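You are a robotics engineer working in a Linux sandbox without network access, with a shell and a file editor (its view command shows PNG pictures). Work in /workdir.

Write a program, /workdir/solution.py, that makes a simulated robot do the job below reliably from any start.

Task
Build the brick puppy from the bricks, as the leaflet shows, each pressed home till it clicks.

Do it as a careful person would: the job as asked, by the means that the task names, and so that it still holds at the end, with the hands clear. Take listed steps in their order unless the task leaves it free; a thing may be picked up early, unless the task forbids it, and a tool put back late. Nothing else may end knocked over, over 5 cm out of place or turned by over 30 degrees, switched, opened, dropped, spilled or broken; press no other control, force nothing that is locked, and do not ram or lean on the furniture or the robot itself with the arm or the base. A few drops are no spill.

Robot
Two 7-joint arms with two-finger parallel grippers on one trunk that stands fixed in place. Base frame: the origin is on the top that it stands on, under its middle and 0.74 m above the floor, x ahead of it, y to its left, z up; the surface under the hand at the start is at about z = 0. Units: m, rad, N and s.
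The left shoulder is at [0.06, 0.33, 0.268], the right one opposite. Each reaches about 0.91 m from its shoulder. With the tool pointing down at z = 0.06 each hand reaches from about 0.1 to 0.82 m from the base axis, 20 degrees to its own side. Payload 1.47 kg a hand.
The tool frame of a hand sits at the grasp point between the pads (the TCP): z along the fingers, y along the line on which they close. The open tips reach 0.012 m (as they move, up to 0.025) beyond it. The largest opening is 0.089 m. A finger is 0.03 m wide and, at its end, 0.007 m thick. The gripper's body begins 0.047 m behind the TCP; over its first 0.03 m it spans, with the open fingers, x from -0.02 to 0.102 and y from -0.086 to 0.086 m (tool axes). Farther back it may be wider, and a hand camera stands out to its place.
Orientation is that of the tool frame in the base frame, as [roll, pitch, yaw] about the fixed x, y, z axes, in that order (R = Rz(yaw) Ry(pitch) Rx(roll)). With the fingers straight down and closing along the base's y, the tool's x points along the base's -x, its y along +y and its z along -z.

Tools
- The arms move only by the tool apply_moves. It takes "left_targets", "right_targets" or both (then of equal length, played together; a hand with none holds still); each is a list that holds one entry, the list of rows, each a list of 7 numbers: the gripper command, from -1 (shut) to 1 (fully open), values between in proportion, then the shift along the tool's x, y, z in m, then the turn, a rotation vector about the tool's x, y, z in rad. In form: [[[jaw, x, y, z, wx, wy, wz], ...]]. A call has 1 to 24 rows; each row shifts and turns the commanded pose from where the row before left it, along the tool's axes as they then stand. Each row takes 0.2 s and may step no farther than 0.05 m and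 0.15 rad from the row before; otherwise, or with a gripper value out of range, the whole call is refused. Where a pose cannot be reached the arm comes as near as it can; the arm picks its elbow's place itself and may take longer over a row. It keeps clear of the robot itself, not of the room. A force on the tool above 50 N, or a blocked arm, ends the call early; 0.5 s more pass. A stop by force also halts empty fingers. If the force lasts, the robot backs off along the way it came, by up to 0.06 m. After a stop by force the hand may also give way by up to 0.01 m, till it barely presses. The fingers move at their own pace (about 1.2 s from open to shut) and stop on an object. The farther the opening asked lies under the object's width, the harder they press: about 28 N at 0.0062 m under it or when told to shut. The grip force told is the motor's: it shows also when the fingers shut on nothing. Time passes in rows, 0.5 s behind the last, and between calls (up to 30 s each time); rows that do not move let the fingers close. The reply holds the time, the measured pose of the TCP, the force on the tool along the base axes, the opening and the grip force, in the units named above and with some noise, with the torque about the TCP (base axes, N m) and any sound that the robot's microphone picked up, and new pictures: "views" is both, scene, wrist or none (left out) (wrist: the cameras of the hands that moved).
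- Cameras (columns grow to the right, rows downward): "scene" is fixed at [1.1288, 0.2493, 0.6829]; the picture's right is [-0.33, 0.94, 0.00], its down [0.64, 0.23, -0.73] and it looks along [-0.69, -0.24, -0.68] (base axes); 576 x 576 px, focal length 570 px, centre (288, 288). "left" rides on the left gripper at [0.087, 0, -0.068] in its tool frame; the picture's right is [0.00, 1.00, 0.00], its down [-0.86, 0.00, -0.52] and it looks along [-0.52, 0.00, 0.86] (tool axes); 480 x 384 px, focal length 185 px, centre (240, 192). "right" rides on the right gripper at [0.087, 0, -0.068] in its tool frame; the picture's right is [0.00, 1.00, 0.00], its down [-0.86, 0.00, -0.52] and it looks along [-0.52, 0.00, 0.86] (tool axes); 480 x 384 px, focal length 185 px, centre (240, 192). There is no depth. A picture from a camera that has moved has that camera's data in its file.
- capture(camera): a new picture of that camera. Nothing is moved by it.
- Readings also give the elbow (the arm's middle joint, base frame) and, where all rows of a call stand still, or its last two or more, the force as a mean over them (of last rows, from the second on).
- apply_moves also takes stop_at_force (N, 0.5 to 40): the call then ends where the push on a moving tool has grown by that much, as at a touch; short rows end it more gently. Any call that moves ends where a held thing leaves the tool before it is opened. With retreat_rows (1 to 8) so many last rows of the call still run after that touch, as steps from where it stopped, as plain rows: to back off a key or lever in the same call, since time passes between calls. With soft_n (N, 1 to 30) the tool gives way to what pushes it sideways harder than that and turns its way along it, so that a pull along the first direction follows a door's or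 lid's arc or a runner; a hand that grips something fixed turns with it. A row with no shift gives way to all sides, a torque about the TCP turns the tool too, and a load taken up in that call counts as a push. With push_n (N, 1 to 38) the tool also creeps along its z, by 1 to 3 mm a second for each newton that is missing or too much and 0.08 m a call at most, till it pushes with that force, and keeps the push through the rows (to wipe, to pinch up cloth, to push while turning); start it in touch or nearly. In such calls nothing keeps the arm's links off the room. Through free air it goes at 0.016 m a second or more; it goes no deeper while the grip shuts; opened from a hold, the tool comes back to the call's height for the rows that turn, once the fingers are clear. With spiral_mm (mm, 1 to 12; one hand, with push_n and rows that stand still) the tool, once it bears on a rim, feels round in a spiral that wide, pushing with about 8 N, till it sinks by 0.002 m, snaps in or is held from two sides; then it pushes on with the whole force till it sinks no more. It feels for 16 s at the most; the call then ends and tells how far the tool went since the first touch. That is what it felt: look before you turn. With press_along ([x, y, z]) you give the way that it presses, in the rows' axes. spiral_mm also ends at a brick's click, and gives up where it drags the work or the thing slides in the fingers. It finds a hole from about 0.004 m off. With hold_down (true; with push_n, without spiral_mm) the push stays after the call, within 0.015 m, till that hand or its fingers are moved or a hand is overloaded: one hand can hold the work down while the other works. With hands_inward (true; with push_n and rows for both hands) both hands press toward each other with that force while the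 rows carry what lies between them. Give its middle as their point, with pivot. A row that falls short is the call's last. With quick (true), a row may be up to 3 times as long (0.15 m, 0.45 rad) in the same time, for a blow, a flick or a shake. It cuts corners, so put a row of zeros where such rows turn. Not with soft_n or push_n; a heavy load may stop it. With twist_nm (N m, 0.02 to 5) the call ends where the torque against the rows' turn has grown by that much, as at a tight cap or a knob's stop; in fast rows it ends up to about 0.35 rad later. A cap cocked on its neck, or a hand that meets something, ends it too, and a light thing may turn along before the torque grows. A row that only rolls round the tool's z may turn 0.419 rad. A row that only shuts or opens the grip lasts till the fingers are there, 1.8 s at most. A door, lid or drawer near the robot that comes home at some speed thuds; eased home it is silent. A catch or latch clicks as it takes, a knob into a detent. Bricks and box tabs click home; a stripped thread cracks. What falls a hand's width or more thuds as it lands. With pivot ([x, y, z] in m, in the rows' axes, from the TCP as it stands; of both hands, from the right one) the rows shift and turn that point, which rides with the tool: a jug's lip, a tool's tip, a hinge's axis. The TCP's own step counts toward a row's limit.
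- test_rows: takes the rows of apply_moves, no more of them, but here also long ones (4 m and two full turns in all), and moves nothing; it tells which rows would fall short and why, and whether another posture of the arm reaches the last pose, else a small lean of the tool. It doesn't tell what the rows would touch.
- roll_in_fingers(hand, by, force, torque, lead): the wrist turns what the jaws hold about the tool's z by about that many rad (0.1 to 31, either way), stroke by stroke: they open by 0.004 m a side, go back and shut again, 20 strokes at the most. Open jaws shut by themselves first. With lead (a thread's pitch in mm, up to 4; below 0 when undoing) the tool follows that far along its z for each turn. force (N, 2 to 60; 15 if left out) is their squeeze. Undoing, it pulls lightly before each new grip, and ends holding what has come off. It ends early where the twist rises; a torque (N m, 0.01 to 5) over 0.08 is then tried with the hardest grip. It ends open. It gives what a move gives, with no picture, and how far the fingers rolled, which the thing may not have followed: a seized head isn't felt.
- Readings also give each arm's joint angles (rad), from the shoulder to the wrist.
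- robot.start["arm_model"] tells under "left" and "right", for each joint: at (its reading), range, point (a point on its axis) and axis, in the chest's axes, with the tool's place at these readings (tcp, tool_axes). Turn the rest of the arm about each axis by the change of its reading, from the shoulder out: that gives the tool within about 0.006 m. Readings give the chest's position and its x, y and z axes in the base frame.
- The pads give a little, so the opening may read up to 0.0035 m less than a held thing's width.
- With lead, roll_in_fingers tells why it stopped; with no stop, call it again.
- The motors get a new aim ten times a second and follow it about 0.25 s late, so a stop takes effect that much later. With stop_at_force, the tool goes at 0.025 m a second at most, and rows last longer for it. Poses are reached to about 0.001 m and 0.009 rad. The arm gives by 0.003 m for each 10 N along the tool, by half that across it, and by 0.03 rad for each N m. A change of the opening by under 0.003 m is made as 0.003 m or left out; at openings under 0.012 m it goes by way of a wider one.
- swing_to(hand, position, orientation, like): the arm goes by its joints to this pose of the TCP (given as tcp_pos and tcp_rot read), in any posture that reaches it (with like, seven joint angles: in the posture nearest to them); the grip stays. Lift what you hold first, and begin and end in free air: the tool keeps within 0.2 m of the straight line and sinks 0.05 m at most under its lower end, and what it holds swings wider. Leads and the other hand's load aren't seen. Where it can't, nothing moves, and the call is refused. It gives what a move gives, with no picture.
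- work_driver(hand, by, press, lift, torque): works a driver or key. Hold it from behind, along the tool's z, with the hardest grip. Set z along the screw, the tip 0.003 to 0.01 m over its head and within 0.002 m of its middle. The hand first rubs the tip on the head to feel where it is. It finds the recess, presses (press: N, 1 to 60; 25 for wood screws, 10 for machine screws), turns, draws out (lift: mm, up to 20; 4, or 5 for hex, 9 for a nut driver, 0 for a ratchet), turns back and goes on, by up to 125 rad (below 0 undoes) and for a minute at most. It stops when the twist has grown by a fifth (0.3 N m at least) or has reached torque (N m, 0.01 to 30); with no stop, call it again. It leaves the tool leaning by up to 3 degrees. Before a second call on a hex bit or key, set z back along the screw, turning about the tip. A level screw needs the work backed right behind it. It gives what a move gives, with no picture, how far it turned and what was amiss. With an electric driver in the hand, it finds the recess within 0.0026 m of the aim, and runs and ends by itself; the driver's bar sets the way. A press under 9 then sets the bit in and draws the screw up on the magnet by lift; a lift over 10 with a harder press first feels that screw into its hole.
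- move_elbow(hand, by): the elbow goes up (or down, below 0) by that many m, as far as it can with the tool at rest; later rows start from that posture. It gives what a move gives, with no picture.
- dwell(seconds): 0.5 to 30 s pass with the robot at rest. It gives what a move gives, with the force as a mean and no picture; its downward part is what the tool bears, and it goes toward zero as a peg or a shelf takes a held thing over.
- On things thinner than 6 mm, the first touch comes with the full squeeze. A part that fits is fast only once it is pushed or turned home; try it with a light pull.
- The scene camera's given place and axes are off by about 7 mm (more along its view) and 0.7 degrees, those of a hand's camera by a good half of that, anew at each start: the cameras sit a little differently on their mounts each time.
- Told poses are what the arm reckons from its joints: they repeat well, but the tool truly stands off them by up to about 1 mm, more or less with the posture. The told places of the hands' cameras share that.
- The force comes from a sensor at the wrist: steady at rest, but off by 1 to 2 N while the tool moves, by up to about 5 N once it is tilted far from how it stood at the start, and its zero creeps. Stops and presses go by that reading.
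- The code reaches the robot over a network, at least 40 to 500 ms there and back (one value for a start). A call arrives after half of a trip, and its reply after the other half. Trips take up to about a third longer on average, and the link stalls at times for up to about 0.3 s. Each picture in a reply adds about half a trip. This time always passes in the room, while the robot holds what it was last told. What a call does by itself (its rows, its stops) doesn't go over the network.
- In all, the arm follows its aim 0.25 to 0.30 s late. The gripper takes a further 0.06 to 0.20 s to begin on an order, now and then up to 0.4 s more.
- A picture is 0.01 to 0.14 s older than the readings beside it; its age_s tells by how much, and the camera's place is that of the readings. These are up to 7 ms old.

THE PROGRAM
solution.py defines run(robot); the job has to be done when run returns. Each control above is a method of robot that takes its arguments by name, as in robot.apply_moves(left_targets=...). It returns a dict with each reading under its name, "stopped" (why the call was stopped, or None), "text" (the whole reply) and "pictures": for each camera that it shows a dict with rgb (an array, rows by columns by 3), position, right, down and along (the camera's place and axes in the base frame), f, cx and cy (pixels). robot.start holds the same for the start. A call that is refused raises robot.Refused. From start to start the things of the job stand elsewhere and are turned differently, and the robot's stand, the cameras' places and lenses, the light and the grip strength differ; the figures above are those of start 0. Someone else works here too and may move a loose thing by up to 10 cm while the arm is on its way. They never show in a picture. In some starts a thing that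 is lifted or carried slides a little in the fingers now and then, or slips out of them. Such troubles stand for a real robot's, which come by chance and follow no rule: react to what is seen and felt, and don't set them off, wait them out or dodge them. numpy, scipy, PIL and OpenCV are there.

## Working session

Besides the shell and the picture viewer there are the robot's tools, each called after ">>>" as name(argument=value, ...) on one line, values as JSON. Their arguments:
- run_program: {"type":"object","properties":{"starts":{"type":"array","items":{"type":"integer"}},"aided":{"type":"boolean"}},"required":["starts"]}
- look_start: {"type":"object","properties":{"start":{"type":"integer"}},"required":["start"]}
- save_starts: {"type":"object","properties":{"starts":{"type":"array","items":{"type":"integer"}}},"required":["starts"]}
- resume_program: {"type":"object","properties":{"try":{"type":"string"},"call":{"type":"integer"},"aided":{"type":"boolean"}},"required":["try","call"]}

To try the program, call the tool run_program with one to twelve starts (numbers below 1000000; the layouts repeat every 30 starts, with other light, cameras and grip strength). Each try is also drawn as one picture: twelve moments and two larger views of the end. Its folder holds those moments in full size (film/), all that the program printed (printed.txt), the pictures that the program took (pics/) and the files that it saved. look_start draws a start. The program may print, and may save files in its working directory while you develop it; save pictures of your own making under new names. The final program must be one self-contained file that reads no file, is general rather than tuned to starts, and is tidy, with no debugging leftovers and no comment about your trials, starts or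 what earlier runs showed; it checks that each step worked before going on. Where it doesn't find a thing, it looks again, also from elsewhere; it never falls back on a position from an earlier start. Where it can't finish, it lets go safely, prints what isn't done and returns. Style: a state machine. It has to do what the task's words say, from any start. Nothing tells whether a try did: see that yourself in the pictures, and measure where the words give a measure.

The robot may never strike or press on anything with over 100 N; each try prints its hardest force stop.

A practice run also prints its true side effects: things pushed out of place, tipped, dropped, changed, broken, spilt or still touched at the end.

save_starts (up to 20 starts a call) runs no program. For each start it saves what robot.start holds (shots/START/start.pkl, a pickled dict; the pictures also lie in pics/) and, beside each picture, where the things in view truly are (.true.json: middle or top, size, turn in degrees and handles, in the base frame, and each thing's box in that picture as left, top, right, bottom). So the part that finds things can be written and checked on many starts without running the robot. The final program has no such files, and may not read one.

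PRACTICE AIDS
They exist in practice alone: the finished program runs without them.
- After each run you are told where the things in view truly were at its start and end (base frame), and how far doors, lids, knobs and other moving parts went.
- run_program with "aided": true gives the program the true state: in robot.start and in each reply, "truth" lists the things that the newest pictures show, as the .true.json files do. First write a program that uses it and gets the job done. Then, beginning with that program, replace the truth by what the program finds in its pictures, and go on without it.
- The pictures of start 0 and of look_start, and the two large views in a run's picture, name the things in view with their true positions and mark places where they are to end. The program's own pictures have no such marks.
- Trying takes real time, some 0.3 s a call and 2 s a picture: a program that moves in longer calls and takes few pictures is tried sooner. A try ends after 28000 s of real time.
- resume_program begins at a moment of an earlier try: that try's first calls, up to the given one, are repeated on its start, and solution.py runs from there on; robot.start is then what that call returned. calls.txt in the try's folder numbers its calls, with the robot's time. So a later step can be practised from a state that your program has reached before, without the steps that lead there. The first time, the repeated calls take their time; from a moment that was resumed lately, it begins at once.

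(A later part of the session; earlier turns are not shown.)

```bash
cd /workdir/dev; export OMP_NUM_THREADS=1; timeout 300 python t_hit.py 2>&1 | head -120; timeout 200 python t_dev.py 2>&1 | head -70
```

```text
uns/029_start1 [-0.0175 -0.9998] 0.452
       34 r [(10, -0.04, 'z0.55'), (9, -0.008, 'z0.55'), (7, -0.004, 'z0.49'), (11, 0.004, 'z0.59')] 
       35 r [(10, -0.041, 'z0.55'), (9, -0.008, 'z0.55'), (11, -0.001, 'z0.59'), (7, 0.001, 'z0.48')] 
       69 r [(10, -0.017, 'z0.55'), (11, -0.011, 'z0.60'), (12, -0.001, 'z0.64')] 
       79 r [(30, -0.023, 'z0.36'), (19, -0.015, 'z0.56'), (18, -0.014, 'z0.56'), (11, -0.014, 'z0.60')] 
       80 r [(30, -0.023, 'z0.36'), (19, -0.015, 'z0.53'), (18, -0.014, 'z0.53'), (11, -0.008, 'z0.54')] 
       81 r [(30, -0.021, 'z0.32'), (19, -0.013, 'z0.49'), (18, -0.011, 'z0.50'), (11, -0.007, 'z0.53')] 
       171 r [(4, -0.025, 'z0.36'), (3, -0.012, 'z0.32'), (8, -0.001, 'z0.54'), (2, -0.001, 'z0.27')] 
       172 r [(4, -0.033, 'z0.35'), (8, -0.025, 'z0.51'), (3, -0.017, 'z0.31'), (2, -0.002, 'z0.27')] 
       173 r [(4, -0.033, 'z0.35'), (8, -0.025, 'z0.51'), (3, -0.017, 'z0.31'), (2, -0.002, 'z0.27')] 
       174 r [(4, -0.025, 'z0.37'), (8, -0.017, 'z0.55'), (3, -0.012, 'z0.32'), (2, 0.001, 'z0.27')] 
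       175 r [(4, -0.023, 'z0.37'), (8, -0.017, 'z0.55'), (3, -0.009, 'z0.32'), (2, 0.005, 'z0.27')] 
       176 r [(8, -0.022, 'z0.55'), (4, -0.019, 'z0.37'), (7, -0.014, 'z0.49'), (3, -0.006, 'z0.32')] 
       177 r [(10, -0.016, 'z0.56'), (7, -0.013, 'z0.49'), (8, -0.007, 'z0.55'), (6, 0.0, 'z0.43')] 
       178 r [(10, -0.016, 'z0.56'), (11, 0.001, 'z0.62')] 
       180 r [(42, -0.018, 'z0.40'), (19, -0.013, 'z0.59'), (30, -0.007, 'z0.43'), (24, -0.004, 'z0.42')] 
       184 r [(42, -0.018, 'z0.40'), (19, -0.013, 'z0.60'), (30, -0.007, 'z0.43'), (41, -0.004, 'z0.38')] 
       196 r [(10, -0.023, 'z0.48'), (11, -0.022, 'z0.49'), (12, -0.017, 'z0.51'), (18, -0.004, 'z0.42')] 
       197 r [(10, -0.023, 'z0.48'), (11, -0.022, 'z0.49'), (12, -0.017, 'z0.51'), (18, -0.004, 'z0.42')] 
       200 r [(10, -0.019, 'z0.50'), (11, -0.018, 'z0.53'), (12, -0.013, 'z0.56'), (30, -0.006, 'z0.39')] 
       201 r [(10, -0.019, 'z0.50'), (11, -0.018, 'z0.53'), (12, -0.013, 'z0.56'), (30, -0.008, 'z0.38')] 
/029_start2127 [ 0.7102 -0.704 ] 0.6316
   HIT 64 r [(30, -0.015, 'z0.33')] [-0.04 -0.13 -0.   -0.11 -0.    0.25  0.  ]
       65 r [(30, -0.015, 'z0.33')] 
       82 r [(30, -0.018, 'z0.26')] 
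       83 r [(30, -0.018, 'z0.26')] 
uns/029_start4 [ 0. -1.] 0.4725
       32 r [(10, -0.02, 'z0.56'), (9, 0.007, 'z0.55')] 
       33 r [(10, -0.028, 'z0.55'), (9, 0.006, 'z0.55'), (11, 0.008, 'z0.58')] 
       34 r [(10, -0.017, 'z0.51')] 
       38 r [(10, -0.017, 'z0.51')] 
       65 r [(53, -0.018, 'z0.23'), (52, -0.002, 'z0.21'), (25, -0.001, 'z0.25'), (19, 0.0, 'z0.43')] 
       66 r [(53, -0.018, 'z0.23'), (52, -0.002, 'z0.21'), (25, -0.001, 'z0.25'), (19, 0.0, 'z0.46')] 
       67 r [(53, -0.017, 'z0.35'), (19, -0.005, 'z0.55'), (52, -0.002, 'z0.33'), (25, -0.001, 'z0.37')] 
       68 r [(53, -0.017, 'z0.35'), (19, -0.005, 'z0.55'), (52, -0.002, 'z0.33'), (25, -0.001, 'z0.37')] 
       72 r [(53, -0.018, 'z0.23'), (52, -0.002, 'z0.21'), (25, -0.002, 'z0.25'), (27, 0.0, 'z0.29')] 
       74 r [(53, -0.018, 'z0.23'), (52, -0.003, 'z0.21'), (25, -0.002, 'z0.25'), (27, 0.0, 'z0.29')] 
       82 r [(53, -0.018, 'z0.43'), (19, -0.014, 'z0.63'), (30, -0.01, 'z0.46'), (18, -0.007, 'z0.62')] 
       83 r [(53, -0.018, 'z0.43'), (19, -0.014, 'z0.63'), (18, -0.007, 'z0.62'), (52, -0.003, 'z0.41')] 
       130 r [(19, -0.017, 'z0.67'), (18, -0.014, 'z0.67'), (29, -0.008, 'z0.53'), (17, -0.006, 'z0.67')] 
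       138 r [(19, -0.016, 'z0.67'), (18, -0.013, 'z0.67'), (29, -0.007, 'z0.53'), (17, -0.005, 'z0.67')] 
       172 r [(8, -0.024, 'z0.51'), (4, -0.017, 'z0.35'), (3, 0.003, 'z0.31'), (7, 0.003, 'z0.46')] 
       173 r [(8, -0.024, 'z0.51'), (4, -0.017, 'z0.35'), (3, 0.003, 'z0.31'), (7, 0.004, 'z0.45')] 
       174 r [(8, -0.022, 'z0.52'), (4, -0.016, 'z0.35'), (3, 0.003, 'z0.31'), (7, 0.006, 'z0.45')] 
       175 r [(8, -0.018, 'z0.54'), (4, -0.014, 'z0.36'), (7, -0.003, 'z0.48'), (3, 0.003, 'z0.31')] 
       196 r [(29, -0.024, 'z0.26'), (42, -0.023, 'z0.23'), (26, -0.016, 'z0.27'), (22, -0.016, 'z0.41')] 
       197 r [(29, -0.024, 'z0.26'), (42, -0.022, 'z0.21'), (26, -0.016, 'z0.27'), (22, -0.016, 'z0.41')] 
       199 r [(29, -0.026, 'z0.26'), (19, -0.024, 'z0.41'), (53, -0.022, 'z0.21'), (22, -0.017, 'z0.41')] 
       200 r [(29, -0.026, 'z0.26'), (19, -0.024, 'z0.41'), (53, -0.022, 'z0.21'), (22, -0.017, 'z0.41')] 
       218 r [(8, -0.026, 'z0.48'), (4, -0.017, 'z0.34'), (3, -0.001, 'z0.30')] 
   HIT 219 r [(8, -0.026, 'z0.48'), (4, -0.017, 'z0.34'), (3, -0.001, 'z0.30')] [-0.14  0.16  0.02 -0.31  0.01  0.16 -0.11]
       223 r [(8, -0.024, 'z0.48'), (4, -0.016, 'z0.33'), (3, -0.001, 'z0.30')] 
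       224 r [(8, -0.021, 'z0.51'), (4, -0.014, 'z0.35'), (3, 0.002, 'z0.31')] 
ns/031_start10 [0.7102 0.704 ] 0.6432
   HIT 70 l [(29, -0.004, 'z0.40')] [ 0.43 -0.04 -0.05 -0.02 -0.02  0.07  0.08]
   HIT 272 l [(42, -0.006, 'z0.22'), (41, 0.004, 'z0.20')] [ 0.13 -0.33 -0.09  0.04  0.24  0.11 -0.31]
ns/031_start20 [1.     0.0087] 0.782
/031_start2127 [ 0.7102 -0.704 ] 0.6319
       65 r [(30, -0.021, 'z0.26'), (31, 0.01, 'z0.28')] 
       66 r [(30, -0.021, 'z0.26'), (31, 0.01, 'z0.28')] 
       86 r [(30, -0.018, 'z0.26')] 
       92 r [(30, -0.018, 'z0.26')] 
       313 r [(53, -0.016, 'z0.15'), (29, -0.007, 'z0.20'), (52, -0.0, 'z0.13'), (30, -0.0, 'z0.18')] 
ns/031_start26 [-0.0175 -0.9998] 0.4601
       46 r [(19, -0.023, 'z0.67'), (18, -0.021, 'z0.67'), (17, -0.013, 'z0.67'), (29, -0.012, 'z0.53')] 
       56 r [(19, -0.023, 'z0.67'), (18, -0.02, 'z0.67'), (17, -0.013, 'z0.67'), (29, -0.013, 'z0.53')] 
       122 r [(10, -0.017, 'z0.48'), (11, -0.012, 'z0.52'), (12, -0.003, 'z0.56')] 
       123 r [(10, -0.017, 'z0.48'), (11, -0.012, 'z0.52'), (12, -0.003, 'z0.56')] 
       124 r [(19, -0.022, 'z0.67'), (18, -0.02, 'z0.67'), (42, -0.014, 'z0.48'), (17, -0.012, 'z0.67')] 
       145 r [(19, -0.022, 'z0.67'), (18, -0.019, 'z0.67'), (42, -0.014, 'z0.48'), (17, -0.012, 'z0.67')] 
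       172 r [(19, -0.023, 'z0.68'), (18, -0.02, 'z0.67'), (42, -0.014, 'z0.48'), (17, -0.013, 'z0.67')] 
       177 r [(19, -0.023, 'z0.67'), (18, -0.02, 'z0.67'), (42, -0.015, 'z0.48'), (17, -0.013, 'z0.67')] 
       178 r [(19, -0.023, 'z0.67'), (18, -0.02, 'z0.67'), (42, -0.015, 'z0.48'), (17, -0.013, 'z0.67')] 
       179 r [(19, -0.023, 'z0.67'), (18, -0.02, 'z0.67'), (42, -0.015, 'z0.48'), (17, -0.013, 'z0.67')] 
       180 r [(19, -0.023, 'z0.67'), (18, -0.02, 'z0.67'), (42, -0.015, 'z0.48'), (17, -0.013, 'z0.67')] 
       181 r [(19, -0.023, 'z0.67'), (18, -0.02, 'z0.67'), (42, -0.015, 'z0.48'), (17, -0.013, 'z0.67')] 
       182 r [(19, -0.023, 'z0.67'), (18, -0.02, 'z0.67'), (42, -0.015, 'z0.48'), (17, -0.013, 'z0.67')] 
       195 r [(19, -0.023, 'z0.67'), (30, -0.02, 'z0.50'), (18, -0.02, 'z0.67'), (42, -0.015, 'z0.48')] 
       196 r [(10, -0.015, 'z0.52'), (11, -0.011, 'z0.54'), (12, -0.003, 'z0.57')] 
       198 r [(10, -0.015, 'z0.52'), (11, -0.011, 'z0.55'), (12, -0.003, 'z0.57')] 
       199 r [(19, -0.022, 'z0.67'), (18, -0.019, 'z0.67'), (30, -0.019, 'z0.48'), (42, -0.014, 'z0.48')] 
uns/031_start4 [ 0.0131 -0.9999] 0.4798
       32 r [(10, -0.027, 'z0.55'), (9, -0.003, 'z0.54'), (7, 0.004, 'z0.47')] 
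       33 r [(10, -0.037, 'z0.53'), (9, -0.007, 'z0.53'), (7, 0.004, 'z0.47')] 
       87 r [(53, -0.019, 'z0.43'), (19, -0.013, 'z0.63'), (18, -0.006, 'z0.62'), (52, -0.003, 'z0.41')] 
       93 r [(53, -0.018, 'z0.43'), (19, -0.013, 'z0.63'), (18, -0.005, 'z0.63'), (52, -0.003, 'z0.41')] 
       178 r [(42, -0.02, 'z0.44'), (19, -0.013, 'z0.64'), (30, -0.013, 'z0.47'), (24, -0.007, 'z0.46')] 
       179 r [(42, -0.021, 'z0.40'), (19, -0.013, 'z0.64'), (30, -0.013, 'z0.43'), (24, -0.008, 'z0.42')] 
       186 r [(42, -0.021, 'z0.40'), (30, -0.013, 'z0.43'), (19, -0.012, 'z0.60'), (24, -0.007, 'z0.42')] 
       187 r [(19, -0.017, 'z0.70'), (18, -0.012, 'z0.69'), (29, -0.008, 'z0.53'), (42, -0.005, 'z0.55')] 
       198 r [(19, -0.016, 'z0.67'), (18, -0.012, 'z0.67'), (29, -0.008, 'z0.53'), (17, -0.004, 'z0.67')] 
       211 r [(8, -0.025, 'z0.54'), (7, -0.009, 'z0.47'), (4, -0.001, 'z0.36'), (9, 0.007, 'z0.54')] 
   HIT 214 r [(8, -0.068, 'z0.51'), (7, -0.042, 'z0.44'), (9, -0.038, 'z0.51'), (4, -0.014, 'z0.35')] [-0.04  0.18  0.03  0.17  0.03 -0.34 -0.04]
   HIT 215 r [(8, -0.068, 'z0.51'), (7, -0.042, 'z0.44'), (9, -0.038, 'z0.51'), (4, -0.014, 'z0.35')] [ 0.74 -0.07  0.02  0.15  0.01 -0.08  0.43]
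       216 r [(8, -0.063, 'z0.51'), (7, -0.04, 'z0.45'), (9, -0.035, 'z0.51'), (10, -0.011, 'z0.52')] 
       217 r [(8, -0.06, 'z0.52'), (10, -0.054, 'z0.53'), (9, -0.047, 'z0.53'), (7, -0.045, 'z0.46')] 
       218 r [(10, -0.05, 'z0.54'), (9, -0.022, 'z0.54'), (11, -0.012, 'z0.58'), (7, -0.007, 'z0.47')] 
       230 r [(30, -0.025, 'z0.24')] 
       231 r [(30, -0.025, 'z0.24')] 
[[-3.0543 -2.0246 -3.0543 -0.0524 -3.0543 -1.6581 -3.0543]
 [ 3.0543  2.0595  3.0543  3.1591  3.0543  3.1067  3.0543]]
207 right aim [ 2.05 -0.43  0.09  1.67 -0.13  2.29  2.72] got [ 1.93 -0.44  0.16  1.68 -0.12  2.29  2.67] [-0.03 -0.15  0.48] [0.079, -0.4039, 0.556] 475.4 
208 right aim [ 2.89 -0.47  0.12  2.05 -0.17  2.12  2.73] got [ 2.76 -0.48  0.22  2.05 -0.16  2.11  2.67] [-0.12 -0.27  0.38] [0.1399, -0.3739, 0.5509] 477.2 
209 right aim [ 2.71 -0.36  0.15  2.68 -0.23  1.36  2.74] got [ 2.59 -0.37  0.28  2.68 -0.2   1.35  2.71] [-0.11 -0.22  0.14] [0.102, -0.3729, 0.5601] 478.9 
210 right aim [ 2.76 -0.25  0.1   2.72 -0.27  1.22  2.8 ] got [ 2.67 -0.25  0.19  2.73 -0.25  1.21  2.79] [-0.11 -0.22  0.1 ] [0.0761, -0.3491, 0.5651] 480.0 
211 right aim [ 2.22 -0.63 -0.    2.62  0.    1.15 -0.11] got [ 2.17 -0.63  0.04  2.62  0.03  1.15 -0.14] [-0.12 -0.1   0.22] [0.131, -0.438, 0.5359] 484.3 
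212 left aim [ 0.14  0.6  -0.01  1.46 -0.    1.08 -2.8 ] got [ 0.11  0.6   0.02  1.46 -0.02  1.08 -2.79] [0.68 0.25 0.14] [0.268, 0.3049, 0.4799] 486.2 
213 left aim [ 0.82  0.54  0.33  1.95  0.88  1.17 -2.37] got [ 0.78  0.55  0.37  1.95  0.86  1.16 -2.36] [ 0.11 -0.17  0.1 ] [0.1848, 0.1801, 0.493] 488.9 
214 right aim [ 2.17 -1.    0.    2.2   0.    1.94 -0.14] got [ 2.13 -0.82  0.03  2.38  0.03  1.6  -0.18] [-0.02 -0.21  0.42] [0.153, -0.4819, 0.5059] 494.8 : the arm was blocked (upper arm on something outs
215 right aim [ 1.35 -0.71  0.02  2.21  0.02  1.66 -0.64] got [ 2.1  -0.78  0.04  2.35  0.03  1.58 -0.21] [ 0.11 -0.08  0.38] [0.1437, -0.4781, 0.512] 496.7 : the arm was blocked (upper arm on something outs
216 right aim [ 2.07 -0.75  0.05  2.22  0.04  1.68 -0.23] got [ 2.04 -0.75  0.07  2.22  0.05  1.68 -0.24] [-0.08 -0.13  0.38] [0.129, -0.476, 0.5181] 497.8 
217 right aim [ 1.02 -0.63  0.03  2.04  0.03  1.73 -0.12] got [ 0.99 -0.62  0.05  2.04  0.04  1.73 -0.14] [ 0.19 -0.09  0.42] [-0.0131, -0.4362, 0.536] 499.8 
218 right aim [ 0.   -0.5  -0.    1.87  0.    1.77  0.  ] got [ 0.   -0.5  -0.    1.87  0.    1.78  0.  ] [ 0.36 -0.33  0.45] [-0.035, -0.3299, 0.55] 502.0 
219 left aim [ 0.57  0.1   0.25  1.9   0.57  1.49 -2.51] got [ 0.55  0.1   0.27  1.9   0.57  1.49 -2.51] [ 0.26 -0.07  0.26] [0.1211, 0.276, 0.5541] 504.1 
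220 left aim [ 0.36 -0.35  0.12  1.85  0.29  1.81 -2.65] got [ 0.39 -0.35  0.1   1.85  0.28  1.81 -2.65] [0.3  0.11 0.41] [0.0088, 0.3449, 0.5609] 505.7 
14, 2.328]
right_ft_force: [-13.2, 11.8, -2.2]
right_ft_torque: [-0.86, -1.32, 0.05]
right_grip_width: 0.046
right_grip_force: 0.1
right_joint angles: [2.131, -0.82, 0.031, 2.375, 0.028, 1.6, -0.175]
right_elbow: [0.153, -0.4819, 0.5059]
the right upper arm leant on something, up to 276 N
chest position: [-0.0003, 0.0004, 0.268]
chest axes: [[1.0, -0.0003, -0.0001], [0.0003, 1.0, -0.0005], [0.0001, 0.0005, 1.0]]
hardest press of base, trunk or arm so far: 269 N
stops so far: 1
stopped (right hand): the arm was blocked (upper arm on something outside); the commanded pose is now the measured one
5563 [0.003  0.0104 0.018  0.0268 0.0327 0.5369]
0.537 /025_start116 456 l [-2.81 -1.37 -0.56  1.99 -0.79  2.31 -1.96] [ 2.71  0.17  1.2   0.04  1.49 -0.19  4.1 ]
0.529 /025_start116 392 l [ 0.95 -1.34  0.16  1.86  0.    2.71  1.53] [ 0.36  2.45  2.78  0.2  -0.07 -0.65 -2.96]
0.429 /025_start116 381 l [ 2.88 -1.19  0.24  1.98  0.    2.43  1.05] [-1.18  2.22  2.79  0.02  0.06 -0.08  1.88]
0.392 029_start2127 197 r [ 2.88 -1.35 -0.11  2.06  0.    2.35  0.68] [-1.57  0.18  0.02 -0.    0.01  0.01 -1.57]
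0.046 /025_start123 361 l [ 1.13 -0.   -0.19  2.33  0.    0.81 -0.52] [-0.58 -0.    0.58  0.   -0.   -0.    0.01]
0.044 s/031_start20 181 r [ 2.9  -1.67 -1.03  3.1  -1.03  1.7   1.29] [-0.08  0.11  0.07  0.02  0.07 -0.11 -0.06]
0.043 s/031_start10 201 r [ 2.9  -1.67 -1.03  3.1  -1.03  1.7   1.3 ] [-0.08  0.11  0.06  0.01  0.06 -0.11 -0.07]
0.038 s/031_start20 121 l [ 2.44 -1.    0.    2.2   0.    1.94  2.76] [-0.15 -0.    0.05  0.    0.05  0.   -0.11]
0.038 031_start2127 274 r [-2.51 -1.23 -0.    2.58  0.    1.8  -2.11] [ 0.13 -0.01 -0.05  0.   -0.05  0.    0.1 ]
0.037 /025_start117 868 r [1.22 0.02 0.   2.42 0.   0.7  1.19] [-0.47  0.    0.47  0.   -0.02 -0.    0.02]
0.037 ns/031_start4 249 r [-2.62 -1.22 -0.16  2.56 -0.16  1.79 -2.51] [ 0.12 -0.03 -0.05 -0.   -0.05  0.02  0.1 ]
0.036 030_start3007 468 r [1.24 0.01 0.   2.43 0.   0.7  2.62] [-0.46  0.    0.46  0.   -0.01 -0.    0.  ]
0.036 s/031_start10 170 l [ 2.25 -1.    0.    2.2   0.    1.94  2.81] [-0.15 -0.01  0.05  0.    0.04  0.   -0.1 ]
0.036 s/031_start10 132 l [ 2.45 -1.    0.    2.2   0.    1.94  2.76] [-0.15 -0.    0.05  0.    0.04  0.   -0.11]
0.035 s/031_start20 158 l [ 2.24 -1.    0.    2.2   0.    1.94  2.81] [-0.14 -0.01  0.04  0.    0.05 -0.   -0.1 ]
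0.035 ns/031_start4 71 r [-2.41 -1.36 -0.02  2.2  -0.02  2.3  -1.76] [ 0.12 -0.01  0.    0.    0.    0.    0.12]
0.034 ns/031_start4 245 r [-2.89 -1.13 -0.23  2.64  0.    1.66 -2.33] [ 0.12 -0.03 -0.06  0.   -0.06  0.    0.09]
0.032 s/031_start20 204 r [ 0.19 -1.61 -1.03  3.08 -1.04  1.64  1.7 ] [-0.05  0.08  0.04  0.01  0.05 -0.08 -0.04]
0.032 031_start2127 206 l [ 2.43 -0.8   0.    1.8   0.    2.14  2.79] [-0.16 -0.    0.05  0.    0.04  0.   -0.1 ]
0.032 s/031_start20 116 l [ 2.44 -1.    0.    2.2   0.    1.94  1.91] [-0.13 -0.    0.04  0.    0.04 -0.   -0.09]
0.032 ns/031_start4 70 r [-1.98 -1.19  0.21  2.05 -0.05  2.25 -1.7 ] [ 0.12  0.02 -0.01  0.   -0.01  0.01  0.11]
0.032 s/031_start26 108 l [ 2.45 -1.    0.    2.2   0.    1.94  1.91] [-0.13 -0.    0.04  0.    0.04  0.   -0.09]
0.032 030_start3005 151 r [ 1.11 -0.02 -0.15  2.45  0.    0.7  -0.59] [-0.4  -0.    0.4   0.    0.01 -0.   -0.  ]
0.031 031_start2127 276 r [-2.43 -1.24 -0.03  2.58 -0.03  1.8  -2.05] [ 0.11 -0.01 -0.04  0.   -0.04  0.    0.08]
0.031 s/031_start10 247 r [ 0.19 -1.61 -1.03  3.08 -1.04  1.64  1.71] [-0.06  0.08  0.04  0.01  0.04 -0.08 -0.04]
0.031 ns/031_start4 198 r [ 0.38  0.02 -0.06  1.15  0.    1.97  2.8 ] [-0.39 -0.    0.4   0.01 -0.01 -0.01  0.  ]
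0.031 s/031_start20 95 l [ 1.52 -1.61 -1.03  3.08 -1.04  1.64 -0.1 ] [-0.06  0.08  0.04  0.01  0.04 -0.08 -0.04]
0.031 s/031_start26 114 l [ 2.37 -1.    0.    2.2   0.    1.94  1.96] [-0.13 -0.    0.04  0.    0.04 -0.   -0.09]
0.031 031_start2127 111 l [ 1.52 -1.61 -1.03  3.08 -1.04  1.64 -0.1 ] [-0.06  0.08  0.04  0.01  0.04 -0.08 -0.05]
0.031 ns/029_start4 104 l [ 1.52 -1.61 -1.03  3.08 -1.04  1.64 -0.11] [-0.05  0.08  0.04  0.01  0.04 -0.08 -0.04]
0.031 029_start2127 110 l [ 1.52 -1.61 -1.03  3.08 -1.04  1.64 -0.1 ] [-0.06  0.08  0.04  0.01  0.04 -0.08 -0.04]
0.031 031_start2127 168 l [ 1.66 -1.    0.    2.2   0.    1.94  2.74] [-0.12 -0.    0.04  0.    0.04  0.   -0.09]
0.030 s/031_start20 180 r [ 2.25 -1.28 -0.79  2.97 -0.78  1.44  0.63] [-0.08  0.06  0.06  0.01  0.06 -0.06 -0.06]
0.030 /025_start116 685 l [-2.61 -1.    0.    2.2   0.    1.94 -1.3 ] [ 0.12 -0.   -0.04  0.   -0.04  0.    0.09]
0.030 /025_start118 188 l [ 0.81  0.03  0.    2.28  0.    0.83 -0.56] [-0.38  0.    0.38  0.   -0.01 -0.    0.  ]
0.030 s/031_start10 127 l [ 2.44 -1.    0.    2.2   0.    1.94  1.75] [-0.12 -0.    0.04  0.    0.04 -0.   -0.09]
0.030 029_start2127 212 l [ 2.72 -0.98 -0.02  2.35  0.    1.66  1.56] [-0.12 -0.01  0.06  0.01  0.06 -0.   -0.08]
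0.030 s/031_start26 95 l [ 1.52 -1.61 -1.03  3.08 -1.04  1.64 -0.1 ] [-0.05  0.08  0.04  0.01  0.04 -0.08 -0.04]
0.030 ns/031_start4 105 l [ 1.52 -1.61 -1.03  3.08 -1.04  1.64 -0.11] [-0.05  0.08  0.03  0.01  0.04 -0.08 -0.04]
0.030 ns/029_start1 105 l [ 1.52 -1.61 -1.03  3.08 -1.04  1.64 -0.11] [-0.05  0.08  0.04  0.01  0.04 -0.08 -0.04]
```

```bash
cd /workdir; cat src/e_world.py; cat dev/mock.py
```

```text
# ----------------------------------------------------------------------------------------------
# What is known of the parts on the table
# ----------------------------------------------------------------------------------------------

NEAR = 0.3                  # from a camera, up to which its pictures tell a part's pose well
COLOUR_WEIGHT = 4
# Spreads of shifts and turns: of the plate from look to look, of a camera on its mount, and of a
# part (in the tool's axes) as it is gripped, as it is held, and once it has slid in the fingers.
PLATE_SPREADS = np.array([0.003, 0.003, 0.0004, 0.0025, 0.0025, 0.03])
MOUNT_SPREADS = np.array([0.005, 0.005, 0.005, 0.008, 0.008, 0.008])
GRIPPED_SPREADS = np.array([0.002, 0.002, 0.0003, 0.005, 0.005, 0.03])
HELD_SPREADS = np.array([0.001, 0.001, 0.0001, 0.002, 0.003, 0.02])
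SLID_SPREADS = np.array([0.003, 0.001, 0.003, 0.002, 0.1, 0.02])


@dataclass(eq=False)
class Piece:
    """A loose part."""
    part: Part
    pose: np.ndarray
    doubt: float = np.inf                           # grows with the distance that it was seen from
    fresh: bool = False                             # whether the last scan gave its pose
    visited: bool = False                           # whether a hand has been over it
    scores: dict = field(default_factory=dict)      # for each kind of part that it may be


class World:
    """The room, the base plate with what is built on it, and the loose pieces.

    The pieces stand upright on the table; a stray is one that has come to lie otherwise.
    """

    def __init__(self, arms):
        self.arms, self.room = arms, Room()
        self.plate, self.plate_doubt, self.built, self.pieces = None, np.inf, [], []
        self.stray, self.trims = None, {}

    def look(self, arm):
        picture = arm.picture()
        balls = robot_balls(self.arms, 0.002 if arm.hand in self.trims else 0.009)
        return View(picture, arm.hand, self.trims.get(arm.hand, np.eye(4)), balls)

    def survey(self, views):
        if not self.room.read(views):
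            return False
        for view in views:
            self.scan(view)
        return True

    # The plate and what is built on it

    @property
    def plate_lost(self):
        return self.plate_doubt == np.inf

    def structure(self):
        """The bodies (part, pose) of the plate and the built parts, in the plate's frame."""
        return [(BASE, np.eye(4))] + [(step.part, step.place) for step in self.built]

    def placed_structure(self):
        return [] if self.plate_lost else [(part, self.plate @ place) for part, place in self.structure()]

    def structure_height(self):
        return max(place[2, 3] + part.full_height for part, place in self.structure())

    def obstacles(self, but=None):
        """The bodies (part, pose) other than the upright pieces."""
        return self.placed_structure() + ([] if self.stray in (None, but) else [(self.stray.part, self.stray.pose)])

    def obstacle_boxes(self, but=None):
        return [part.box(frame) for part, frame in self.obstacles(but)]

    def away_from_neighbour(self, step):
        """The direction away from a built part that the step's part comes to lie against, or zero."""
        sides = [side for side in (1, -1) for other in self.built
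                 if other.level == step.level and other.covers(step.column - side * step.length, 0.5)]
        return sum(sides) * self.plate[:3, 0]

    def _doubt(self, view, frame):
        return norm(frame[:3, 3] - view.eye) + NEAR * (view.camera not in self.trims)

    def _table_top(self, view):
        """The pixels that show the table, or what lies on it, steeply enough to be judged."""
        return (self.room.unhidden(view) & self.room.on_table(view.on_level(), 0.008)
                & (view.rays()[..., 2] < -0.35))

    def _fit_plate(self, view, clear, guess, hiders, rough):
        """Gives the plate's fitted pose and the merit of its edges, or None if it is not there."""
        edges = Edges(view, guess, self.structure(), clear, hiders)
        spreads = PLATE_SPREADS + MOUNT_SPREADS * (view.camera not in self.trims)
        numbers = 0.0
        if rough:
            numbers = fit_edges([edges.outline(view.green)], lambda x: [guess @ twist(x)], spreads, (8, 6, 4))
        frame = guess @ twist(fit_edges([edges], lambda x: [guess @ twist(x)], spreads, start=numbers))
        covered = silhouette(view, BASE, frame)
        wrong = np.sum(clear & ~grown(~covered, 3) & (view.blueness > 0.2) & (view.smooth[..., 1] > 0.5))
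        wrong += np.sum(clear & ~grown(covered, 3) & view.green)
        sharp = edges.agreement(frame, OUTER) > 0.25 and (
            edges.agreement(frame, RIM) > 0.15 or norm(frame[:3, 3] - view.eye) > NEAR)
        return (frame, edges.merit(frame)) if sharp and wrong < 0.02 * np.sum(clear & covered) else None

    def _search_plate(self, view, clear, hiders):
        """Fits the plate to whatever green the view shows."""
        ground = view.on_level(np.argwhere(clear & view.green)[:, ::-1], PLATE_HEIGHT)
        if np.sum(norm(ground - view.eye) ** 2) / view.f ** 2 < 0.002:
            return None
        patch = Patch(view, clear * (1.0 * view.green - view.table), np.median(ground, axis=0) * [1, 1, 0], 0.2, 0.003)
        guesses = [frame for _, place in patch.best_places(BASE, 1.0, np.radians(3))[:1]
                   for frame in BASE.alike(place)]
        if guesses and not self.built:
            guesses = [min(guesses, key=lambda guess: norm(turn_between(guess, self.plate))
                           if self.plate is not None else 0)]
        fits = [self._fit_plate(view, clear, guess, hiders, True) for guess in guesses]
        return max(filter(None, fits), key=lambda fit: fit[1], default=None)

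    def find_plate(self, view, hiders=()):
        """Follows the plate, or finds it anew. Gives its pose as this view has it, or None."""
        clear = self._table_top(view)
        share = 0 if self.plate is None else share_seen(view, clear, BASE, self.plate)
        fit = share > 0.2 and self._fit_plate(view, clear, self.plate, hiders, False)
        fit = fit or self._search_plate(view, clear, hiders)
        if not fit:
            if share > 0.5 and view.table[clear & silhouette(view, BASE, self.plate)].mean() > 0.3:
                self.plate_doubt = np.inf
            return None
        doubt = self._doubt(view, fit[0]) / min(1.0, 2 * share_seen(view, clear, BASE, fit[0]) + 0.01)
        if doubt < max(NEAR, self.plate_doubt) or (apart(fit[0], self.plate) > 0.05 * doubt and doubt < 1):
            self.plate, self.plate_doubt = flat(*fit[0][:2, 3], yaw_of(fit[0])), doubt
        return fit[0]

    def calibrate(self, hand, views, piece=None):
        """Finds how the camera sits on its mount, from views of the plate, or a piece, from several sides."""
        if len(views) < 2:
            return False
        frame = pose(piece.pose[:3, 3]) if piece else self.plate
        bodies = [(piece.part, inverse(frame) @ piece.pose)] if piece else self.structure()
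        sightings = [Edges(view, frame, bodies, self._table_top(view)) for view in views]

        def place(x):
            return [view.told @ inverse(view.told @ twist(x[:6])) @ frame @ flat(*x[6:9] + own)
                    for view, own in zip(views, x[9:].reshape(-1, 3))]

        spreads = np.r_[MOUNT_SPREADS, 0.01, 0.01, 0.05, np.tile((0.0004, 0.0004, 0.002), len(views))]
        outlines = [edges.outline(edges.view.foreign > 0 if piece else edges.view.green) for edges in sightings]
        numbers = fit_edges(outlines, place, spreads, OUTLINE_REACHES[2:] if piece else OUTLINE_REACHES)
        numbers = fit_edges(sightings, place, spreads, start=numbers)
        kind, least = (OUTER, 0.35) if piece else (RIM, 0.15)
        if min(edges.agreement(seen, kind) for edges, seen in zip(sightings, place(numbers))) < least:
            self.find_plate(views[-1])
            return False
        self.trims[hand] = twist(numbers[:6])
        if not piece:
            self.plate, self.plate_doubt = frame @ flat(*numbers[6:9]), NEAR
        return True

    # Loose pieces

    def scan(self, view):
        """Notes what the view shows of the plate and the loose pieces."""
        self.find_plate(view)
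        clear = self._table_top(view)
        for part, frame in self.obstacles():
            clear &= ~grown(silhouette(view, part, frame), 2)
        evidence = view.foreign * (clear & ~grown(view.green, 1))
        pixel_areas = (norm(view.on_level() - view.eye) / view.f) ** 2
        wanted = list(dict.fromkeys(step.part for step in LEAFLET_STEPS[len(self.built):]))
        blobs = patches(cv2.morphologyEx(np.uint8(evidence > 0), cv2.MORPH_OPEN, np.ones((2, 2))), 15)
        seen = []
        for piece in self.pieces:
            piece.fresh = False
        while blobs and wanted:
            blob = blobs.pop(0)
            if pixel_areas[blob].sum() < 0.0003:
                continue
            fits = sorted(fit_blob(view, evidence, clear, blob, wanted), key=lambda fit: -fit.merit)
            while fits and not (fits[0].outer > 0.25 and np.sum(fits[0].mask & blob) > 10):
                fits.pop(0)
            if fits and fits[0].merit > 0:
                seen.append(self._note(view, clear, fits, seen))
                evidence = evidence * ~grown(fits[0].mask, 1)
                blobs = patches(blob & ~grown(fits[0].mask, 2), 15) + blobs
        self.pieces = [piece for piece in self.pieces if piece in seen
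                       or self._doubt(view, piece.pose) > max(1.2 * piece.doubt, 1.3 * NEAR)
                       or share_seen(view, clear, piece.part, piece.pose) < 0.8]

    def _note(self, view, clear, fits, seen):
        """Adds these fits of one blob, the best first, to what is known of its piece."""
        best = fits[0]
        middle = pose(apply(best.pose, best.part.middle))
        share = share_seen(view, clear, best.part, best.pose)
        doubt = self._doubt(view, middle) / max(share, 0.01) ** 2
        piece = min((piece for piece in self.pieces if piece not in seen),
                    key=lambda piece: apart(piece.pose, middle), default=None)
        if piece is None or apart(piece.pose, middle) > 0.028:
            if share < 0.6:
                return None
            piece = Piece(best.part, best.pose)
            self.pieces.append(piece)
        colours = colour_costs(view, best.mask & clear)
        by_part = {fit.part: fit for fit in reversed(fits)}
        scores = {part: fit.merit - COLOUR_WEIGHT * colours[part.colour] for part, fit in by_part.items()}
        most = max(scores.values())
        for part in PARTS:
            score = max(scores.get(part, -np.inf) - most, -40) * min(1.0, NEAR / doubt) ** 2
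            piece.scores[part] = 0.8 * piece.scores.get(part, 0.0) + score
        if doubt < max(NEAR, piece.doubt) or (share > 0.8 and apart(piece.pose, best.pose) > 0.04 * doubt):
            piece.part = max(by_part, key=piece.scores.get)
            piece.pose, piece.doubt, piece.fresh = by_part[piece.part].pose, doubt, True
        return piece

    def inspect(self, views, part, near):
        """Scans views of a place from several sides, and looks in them for this part lying anyhow."""
        if self.stray and apart(self.stray.pose, pose(near)) < INSPECTED:
            self.stray = None
        for view in views:
            self.scan(view)
        inspection = Inspection(views, [self._table_top(view) for view in views], part.colour)
        for body in self.placed_structure():
            inspection.explain(*body)
        uprights = {piece: inspection.fit(piece.part, piece.pose, UPRIGHT_SPREADS)
                    for piece in self.pieces if apart(piece.pose, pose(near)) < 2 * INSPECTED}
        for piece, fit in uprights.items():
            if piece.part is not part and fit.outer > 0.5:
                inspection.explain(piece.part, fit.pose)
            elif fit.outer < 0.3 and apart(piece.pose, pose(near)) < INSPECTED / 2:
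                self.forget(piece)
        for _ in range(3):
            fit = inspection.search(part, near, self.structure_height() + 0.05)
            if fit is None:
                break
            inspection.pass_over(part, fit.pose)
            rivals = [piece for piece in uprights if apart(piece.pose, fit.pose @ pose(part.middle)) < 0.022]
            standing = tilt_of(fit.pose) < 0.1 and fit.pose[2, 3] < 0.004
            known = any(piece.doubt < NEAR and (uprights[piece].merit > fit.merit or (standing and piece.part is part))
                        for piece in rivals)
            if not known and fit.outer > 0.45 and inspection.has_colour(fit):
                self.stray = Piece(part, fit.pose)
                self.pieces = [piece for piece in self.pieces if piece not in rivals]
                for view in views:
                    self.scan(view)
                break

    def forget(self, piece):
        self.pieces = [other for other in self.pieces if other is not piece]
        if self.stray is piece:
            self.stray = None

    def likely_places(self, part, near):
        """Places to look at for a part, each with a height to look from; then all again, with None."""
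        alike = sorted((piece for piece in self.pieces if piece.scores.get(part, -99) > -40),
                       key=lambda piece: -piece.scores[part])
        grid = GROUND[::44, ::44].reshape(-1, 3)
        grid = grid[self.room.on_table(grid, 0.02) & (leaflet_gap(grid, self.room.leaflet) > 0)]
        grid = grid[np.argsort(norm(grid - near))]
        sights = [(near, 0.16)] + [(piece.pose[:3, 3], 0.11) for piece in alike] + [(place, 0.18) for place in grid]
        return sights + [(place, None) for place, _ in sights if part is not BASE]

    # The part in the fingers

    def _fit_in_hand(self, view, part, frame, spreads, starts=((0,) * 6,)):
        """Fits the part from each start. Gives the best fit, and its shift and turn in the tool's axes."""
        middle = pose(apply(frame, part.middle), view.tool[:3, :3])
        clear = np.arange(view.shape[0])[:, None] < np.full(view.shape, GRIPPER_ROW)
        hiders = [body for body in self.placed_structure() if body[1][2, 3] + body[0].height > frame[2, 3] + 0.005]
        edges = Edges(view, middle, [(part, inverse(middle) @ frame)], clear, hiders)
        numbers = max((fit_edges([edges], lambda x: [middle @ twist(x)], spreads, start=start) for start in starts),
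                      key=lambda x: edges.merit(middle @ twist(x)) - np.sum((x / spreads) ** 2) / 2)
        moved = middle @ twist(numbers)
        frame = moved @ inverse(middle) @ frame
        mask = silhouette(view, part, frame)
        for body in hiders:
            mask &= ~silhouette(view, *body)
        return Fit(part, frame, edges.merit(moved), edges.agreement(moved, OUTER), mask), numbers

    def gripped(self, view, piece, frame):
        """The pose in the tool frame of a piece that is gripped but still lies there, or None."""
        starts = np.outer(np.arange(-0.006, 0.007, 0.003), np.eye(6)[0])
        fit = self._fit_in_hand(view, piece.part, frame, GRIPPED_SPREADS, starts)[0]
        if fit.outer < 0.3 or not has_colour(view, fit):
            piece.scores[piece.part] -= 15
            return None
        return inverse(view.tool) @ fit.pose

    def held(self, view, part, grip):
        """The pose of a part that was gripped so, or None if it has slid in the fingers since."""
        fit, numbers = self._fit_in_hand(view, part, view.tool @ grip, HELD_SPREADS)
        starts = [(x, 0, z, 0, pitch, 0) for x, z in ((0, 0), (0, 0.004), (0, 0.008), (-0.003, 0), (-0.006, 0))
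                  for pitch in (0, 0.2, -0.2)]
        slid = self._fit_in_hand(view, part, view.tool @ grip, SLID_SPREADS, starts)[0]
        jump = norm(view.project(apply(slid.pose, part.corners)) - view.project(apply(fit.pose, part.corners)))
        if fit.outer < 0.2 or abs(numbers[0]) > 0.0015 or (jump.max() > 3 and slid.merit > 1.15 * fit.merit + 10):
            return None
        return fit.pose

    def confirm(self, view, step):
        """Whether the view shows the step's part in its place."""
        plate = self.find_plate(view, [(step.part, self.plate @ step.place)])
        if plate is None:
            return False
        fit, numbers = self._fit_in_hand(view, step.part, plate @ step.place, HELD_SPREADS)
        return fit.outer > 0.25 and fit.merit > 10 and norm(numbers[:2]) < 0.0025 and has_colour(view, fit)
"""A kinematic stand-in for the robot, to exercise the planner and the state machine."""
from data import *
import time
S=load_src()
notes=[]
S.note=lambda *a: notes.append(' '.join(map(str,a))); S._time=time
import traceback; S._traceback=traceback
exec(open('/workdir/dev/trace.py').read(),S.__dict__); S._BIAS=False
TABLES=pickle.load(open('/workdir/dev/tables.pkl','rb'))
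R=S.Rotation
class Mock:
    class Refused(Exception): pass
    def __init__(s,i):
        s.start=shot(i%40 if i<40 else i%30); s.count=0; s.swings=0; s.path=0
        s.ch={h:S.Chain(h,s.start['arm_model'][h]['range']) for h in ('left','right')}
        s.q={h:np.array(s.start[h+'_joint angles']) for h in s.ch}; s.w={h:0.0888 for h in s.ch}; s.held={h:None for h in s.ch}
        s.things=[[getattr(S,NAMES[t['name']]),S.flat(*t['centre'][:2],np.radians(t['yaw']))] for t in layout(i) if t['name'] in NAMES]; s.heard=''; s.qlog=[]
        f,h,L=TABLES[i%30]; rng=np.random.default_rng(i); plate=[t for t in s.things if t[0] is S.BASE][0]
        if i>=40: s.things=[plate]
        for part in S.PARTS:
            while sum(t[0] is part for t in s.things)<sum(st.part is part for st in S.LEAFLET_STEPS):
                p=np.r_[rng.uniform(-0.06,0.86),rng.uniform(-0.7,0.74),0]; d=[S.norm(p[:2]-(0.06,y)) for y in (.33,-.33)]
                if (abs(S.apply(S.inverse(f),p)[:2])<(0.65,0.39)).all() and 0.11<min(d)<0.85 and S.norm(p)>0.095 and S.leaflet_gap(p,L)>0.04 and S.apply(S.inverse(L),p)[1]<0 and S.box_gap(p,*S.BASE.box(plate[1]))>0.04 and all(S.norm(p-t[1][:3,3])>0.06 for t in s.things) and S.norm(p-plate[1][:3,3])<0.5 and (p[0]>0.05 or S.norm(p)>0.15):
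                    s.things.append([part,S.flat(p[0],p[1],rng.uniform(-3.14,3.14))])
    def ik(s,h,T):
        q=s.q[h].copy()
        for _ in range(6):
            F=s.ch[h].tool(q); e=np.r_[T[:3,3]-F[:3,3],F[:3,:3]@S.turn_between(F,T)]
            if np.linalg.norm(e)<1e-5: break
            J=[]
            for k in range(7):
                G=s.ch[h].tool(q+1e-5*np.eye(7)[k]); J.append(np.r_[G[:3,3]-F[:3,3],F[:3,:3]@S.turn_between(F,G)]/1e-5)
            J=np.array(J).T; q=q+J.T@np.linalg.solve(J@J.T+1e-6*np.eye(6),e)
            q=q.clip(*s.ch[h].limits.T)
        s.q[h]=q
    def reply(s,stopped=None):
        r={'stopped':stopped,'text':s.heard,'pictures':{'left':1,'right':1}}; s.heard=''; s.count+=1
        for h in s.ch:
            T=s.ch[h].tool(s.q[h])
            if s.held[h]: s.held[h][0][1]=T@s.held[h][1]
            r.update({h+'_tcp_pos':T[:3,3],h+'_tcp_rot':R.from_matrix(T[:3,:3]).as_euler('xyz'),h+'_joint angles':s.q[h],h+'_ft_force':[0,0,0],h+'_ft_torque':[0,0,0],h+'_grip_width':s.w[h]})
        return r
    def move_elbow(s,hand,by): return s.reply()
    def swing_to(s,hand,position,orientation,like):
        s.swings+=1; s.q[hand]=np.array(like); return s.reply()
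    def apply_moves(s,views,stop_at_force=None,push_n=None,soft_n=None,**kw):
        h=list(kw)[0].split('_')[0]; rows=np.array(kw[h+'_targets'][0]); T=s.ch[h].tool(s.q[h])
        assert len(rows)<=24 and S.norm(rows[:,1:4]).max()<=0.05 and S.norm(rows[:,4:]).max()<=0.15, rows
        want=(rows[0,0]+1)/2*0.0888
        if s.held[h]:
            if want>s.w[h]:
                t=s.held[h][0]; s.held[h]=None; s.w[h]=want
                if S.box_gap(t[1][:3,3]*[1,1,0],*S.BASE.box([f for p,f in s.things if p is S.BASE][0]))>0.01: t[1]=S.flat(*t[1][:2,3],S.yaw_of(t[1]))
        elif want==0:
            tip=S.apply(T,(0,0,0.02)); t=min(s.things[1:] if s.things[0][0] is S.BASE else [t for t in s.things if t[0] is not S.BASE],key=lambda t:S.norm(t[1][:3,3]-tip))
            if S.norm(t[1][:3,3]-tip)<0.03: s.held[h]=(t,S.inverse(T)@t[1]); s.w[h]=np.ptp(S.apply(t[1],t[0].corners)@T[:3,1])
            else: s.w[h]=0
        else: s.w[h]=want
        if not stop_at_force and len(rows)==3 and 0.0029<rows[:,3].sum()<0.0031 and sys._getframe(4).f_code.co_name=='push':
            s.heard='heard: click'
        if sys._getframe(4).f_code.co_name=='drag_plate' and S.norm(rows[0,1:3])>0.002:
            for t in s.things:
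                if t[0] is S.BASE or t[1][2,3]>0.004: t[1]=S.shifted(t[1],T[:3,:3]@rows[:,1:4].sum(0))
            print('drag',T[:3,:3]@rows[:,1:4].sum(0))
        for k,row in enumerate(rows):
            T=T@S.twist(row[1:])
            if stop_at_force==3 and k==6: s.ik(h,T); return s.reply('stopped')
        s.ik(h,T); return s.reply()
class MockWorld(S.World):
    def look(self,arm):
        m=arm.robot; v=type('V',(),{})(); arm.picture(); v.tool=arm.tool; m.pics=getattr(m,'pics',0)+1
        v.truth=[(p,f.copy(),{'tilt':0}) for p,f in m.things]; return v
    def survey(self,views):
        f,h,L=TABLES[self.arms[0].robot.layout]; r=self.room
        back=f[:2,1]@f[:2,3]+h[1]; h=np.array([0.7,0.44]); r.table=(f,h); r.leaflet=L
        r.walls=[(f[:2,1],back+0.03),(f[:2,0],f[:2,0]@f[:2,3]+0.82),(-f[:2,0],-f[:2,0]@f[:2,3]+0.82)]
        self.scan(views[0]); return True
    def scan(self,view):
        self.find_plate(view); self.pieces=[S.Piece(p,S.shifted(f,-f[2,3]*S.Z),.1,True,False,{p:0}) for p,f,t in view.truth if p is not S.BASE and f[2,3]<0.004]
    def find_plate(self,view,hiders=()):
        f=[f for p,f,t in view.truth if p is S.BASE][0]; self.plate,self.plate_doubt=f,.1; return f
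    def inspect(self,views,part,near): self.scan(views[0])
    def calibrate(self,hand,views,piece=None):
        if len(views)<2: return False
        if piece or len(views)<4: print('  cal',hand,len(views),piece and piece.part.name)
        self.trims[hand]=np.eye(4); return True
    def gripped(self,view,piece,frame): return S.inverse(view.tool)@self.held(view,piece.part,S.inverse(view.tool)@frame)
    def held(self,view,part,grip):
        g=view.tool@grip; near=[f for p,f,t in view.truth if p is part and S.norm(f[:3,3]-g[:3,3])<.02]
        return min(part.alike(near[0]),key=lambda f:S.norm(S.turn_between(f,g))) if near else None
    def confirm(self,view,step): return True
S.World=MockWorld
if __name__=='__main__':
    for i in map(int,sys.argv[1:]):
        notes.clear(); m=Mock(i); m.layout=i%30; t=time.time()
        job=S.Job(m); job.run()
        st=[n for n in notes if n.startswith('STATE')]
        print(i,'built',len(job.world.built),'calls',m.count,'swings',m.swings,'pics',m.pics,'cal',list(job.world.trims),'approaches',sum('APPROACH' in n for n in st),[n.split(' cpu')[0][12:]+n[-5:] for n in st if 'RELAY' in n],'%.0f s'%(time.time()-t),flush=True)
        open(f'/tmp/mock{i}.txt','w').write('\n'.join(notes))
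```

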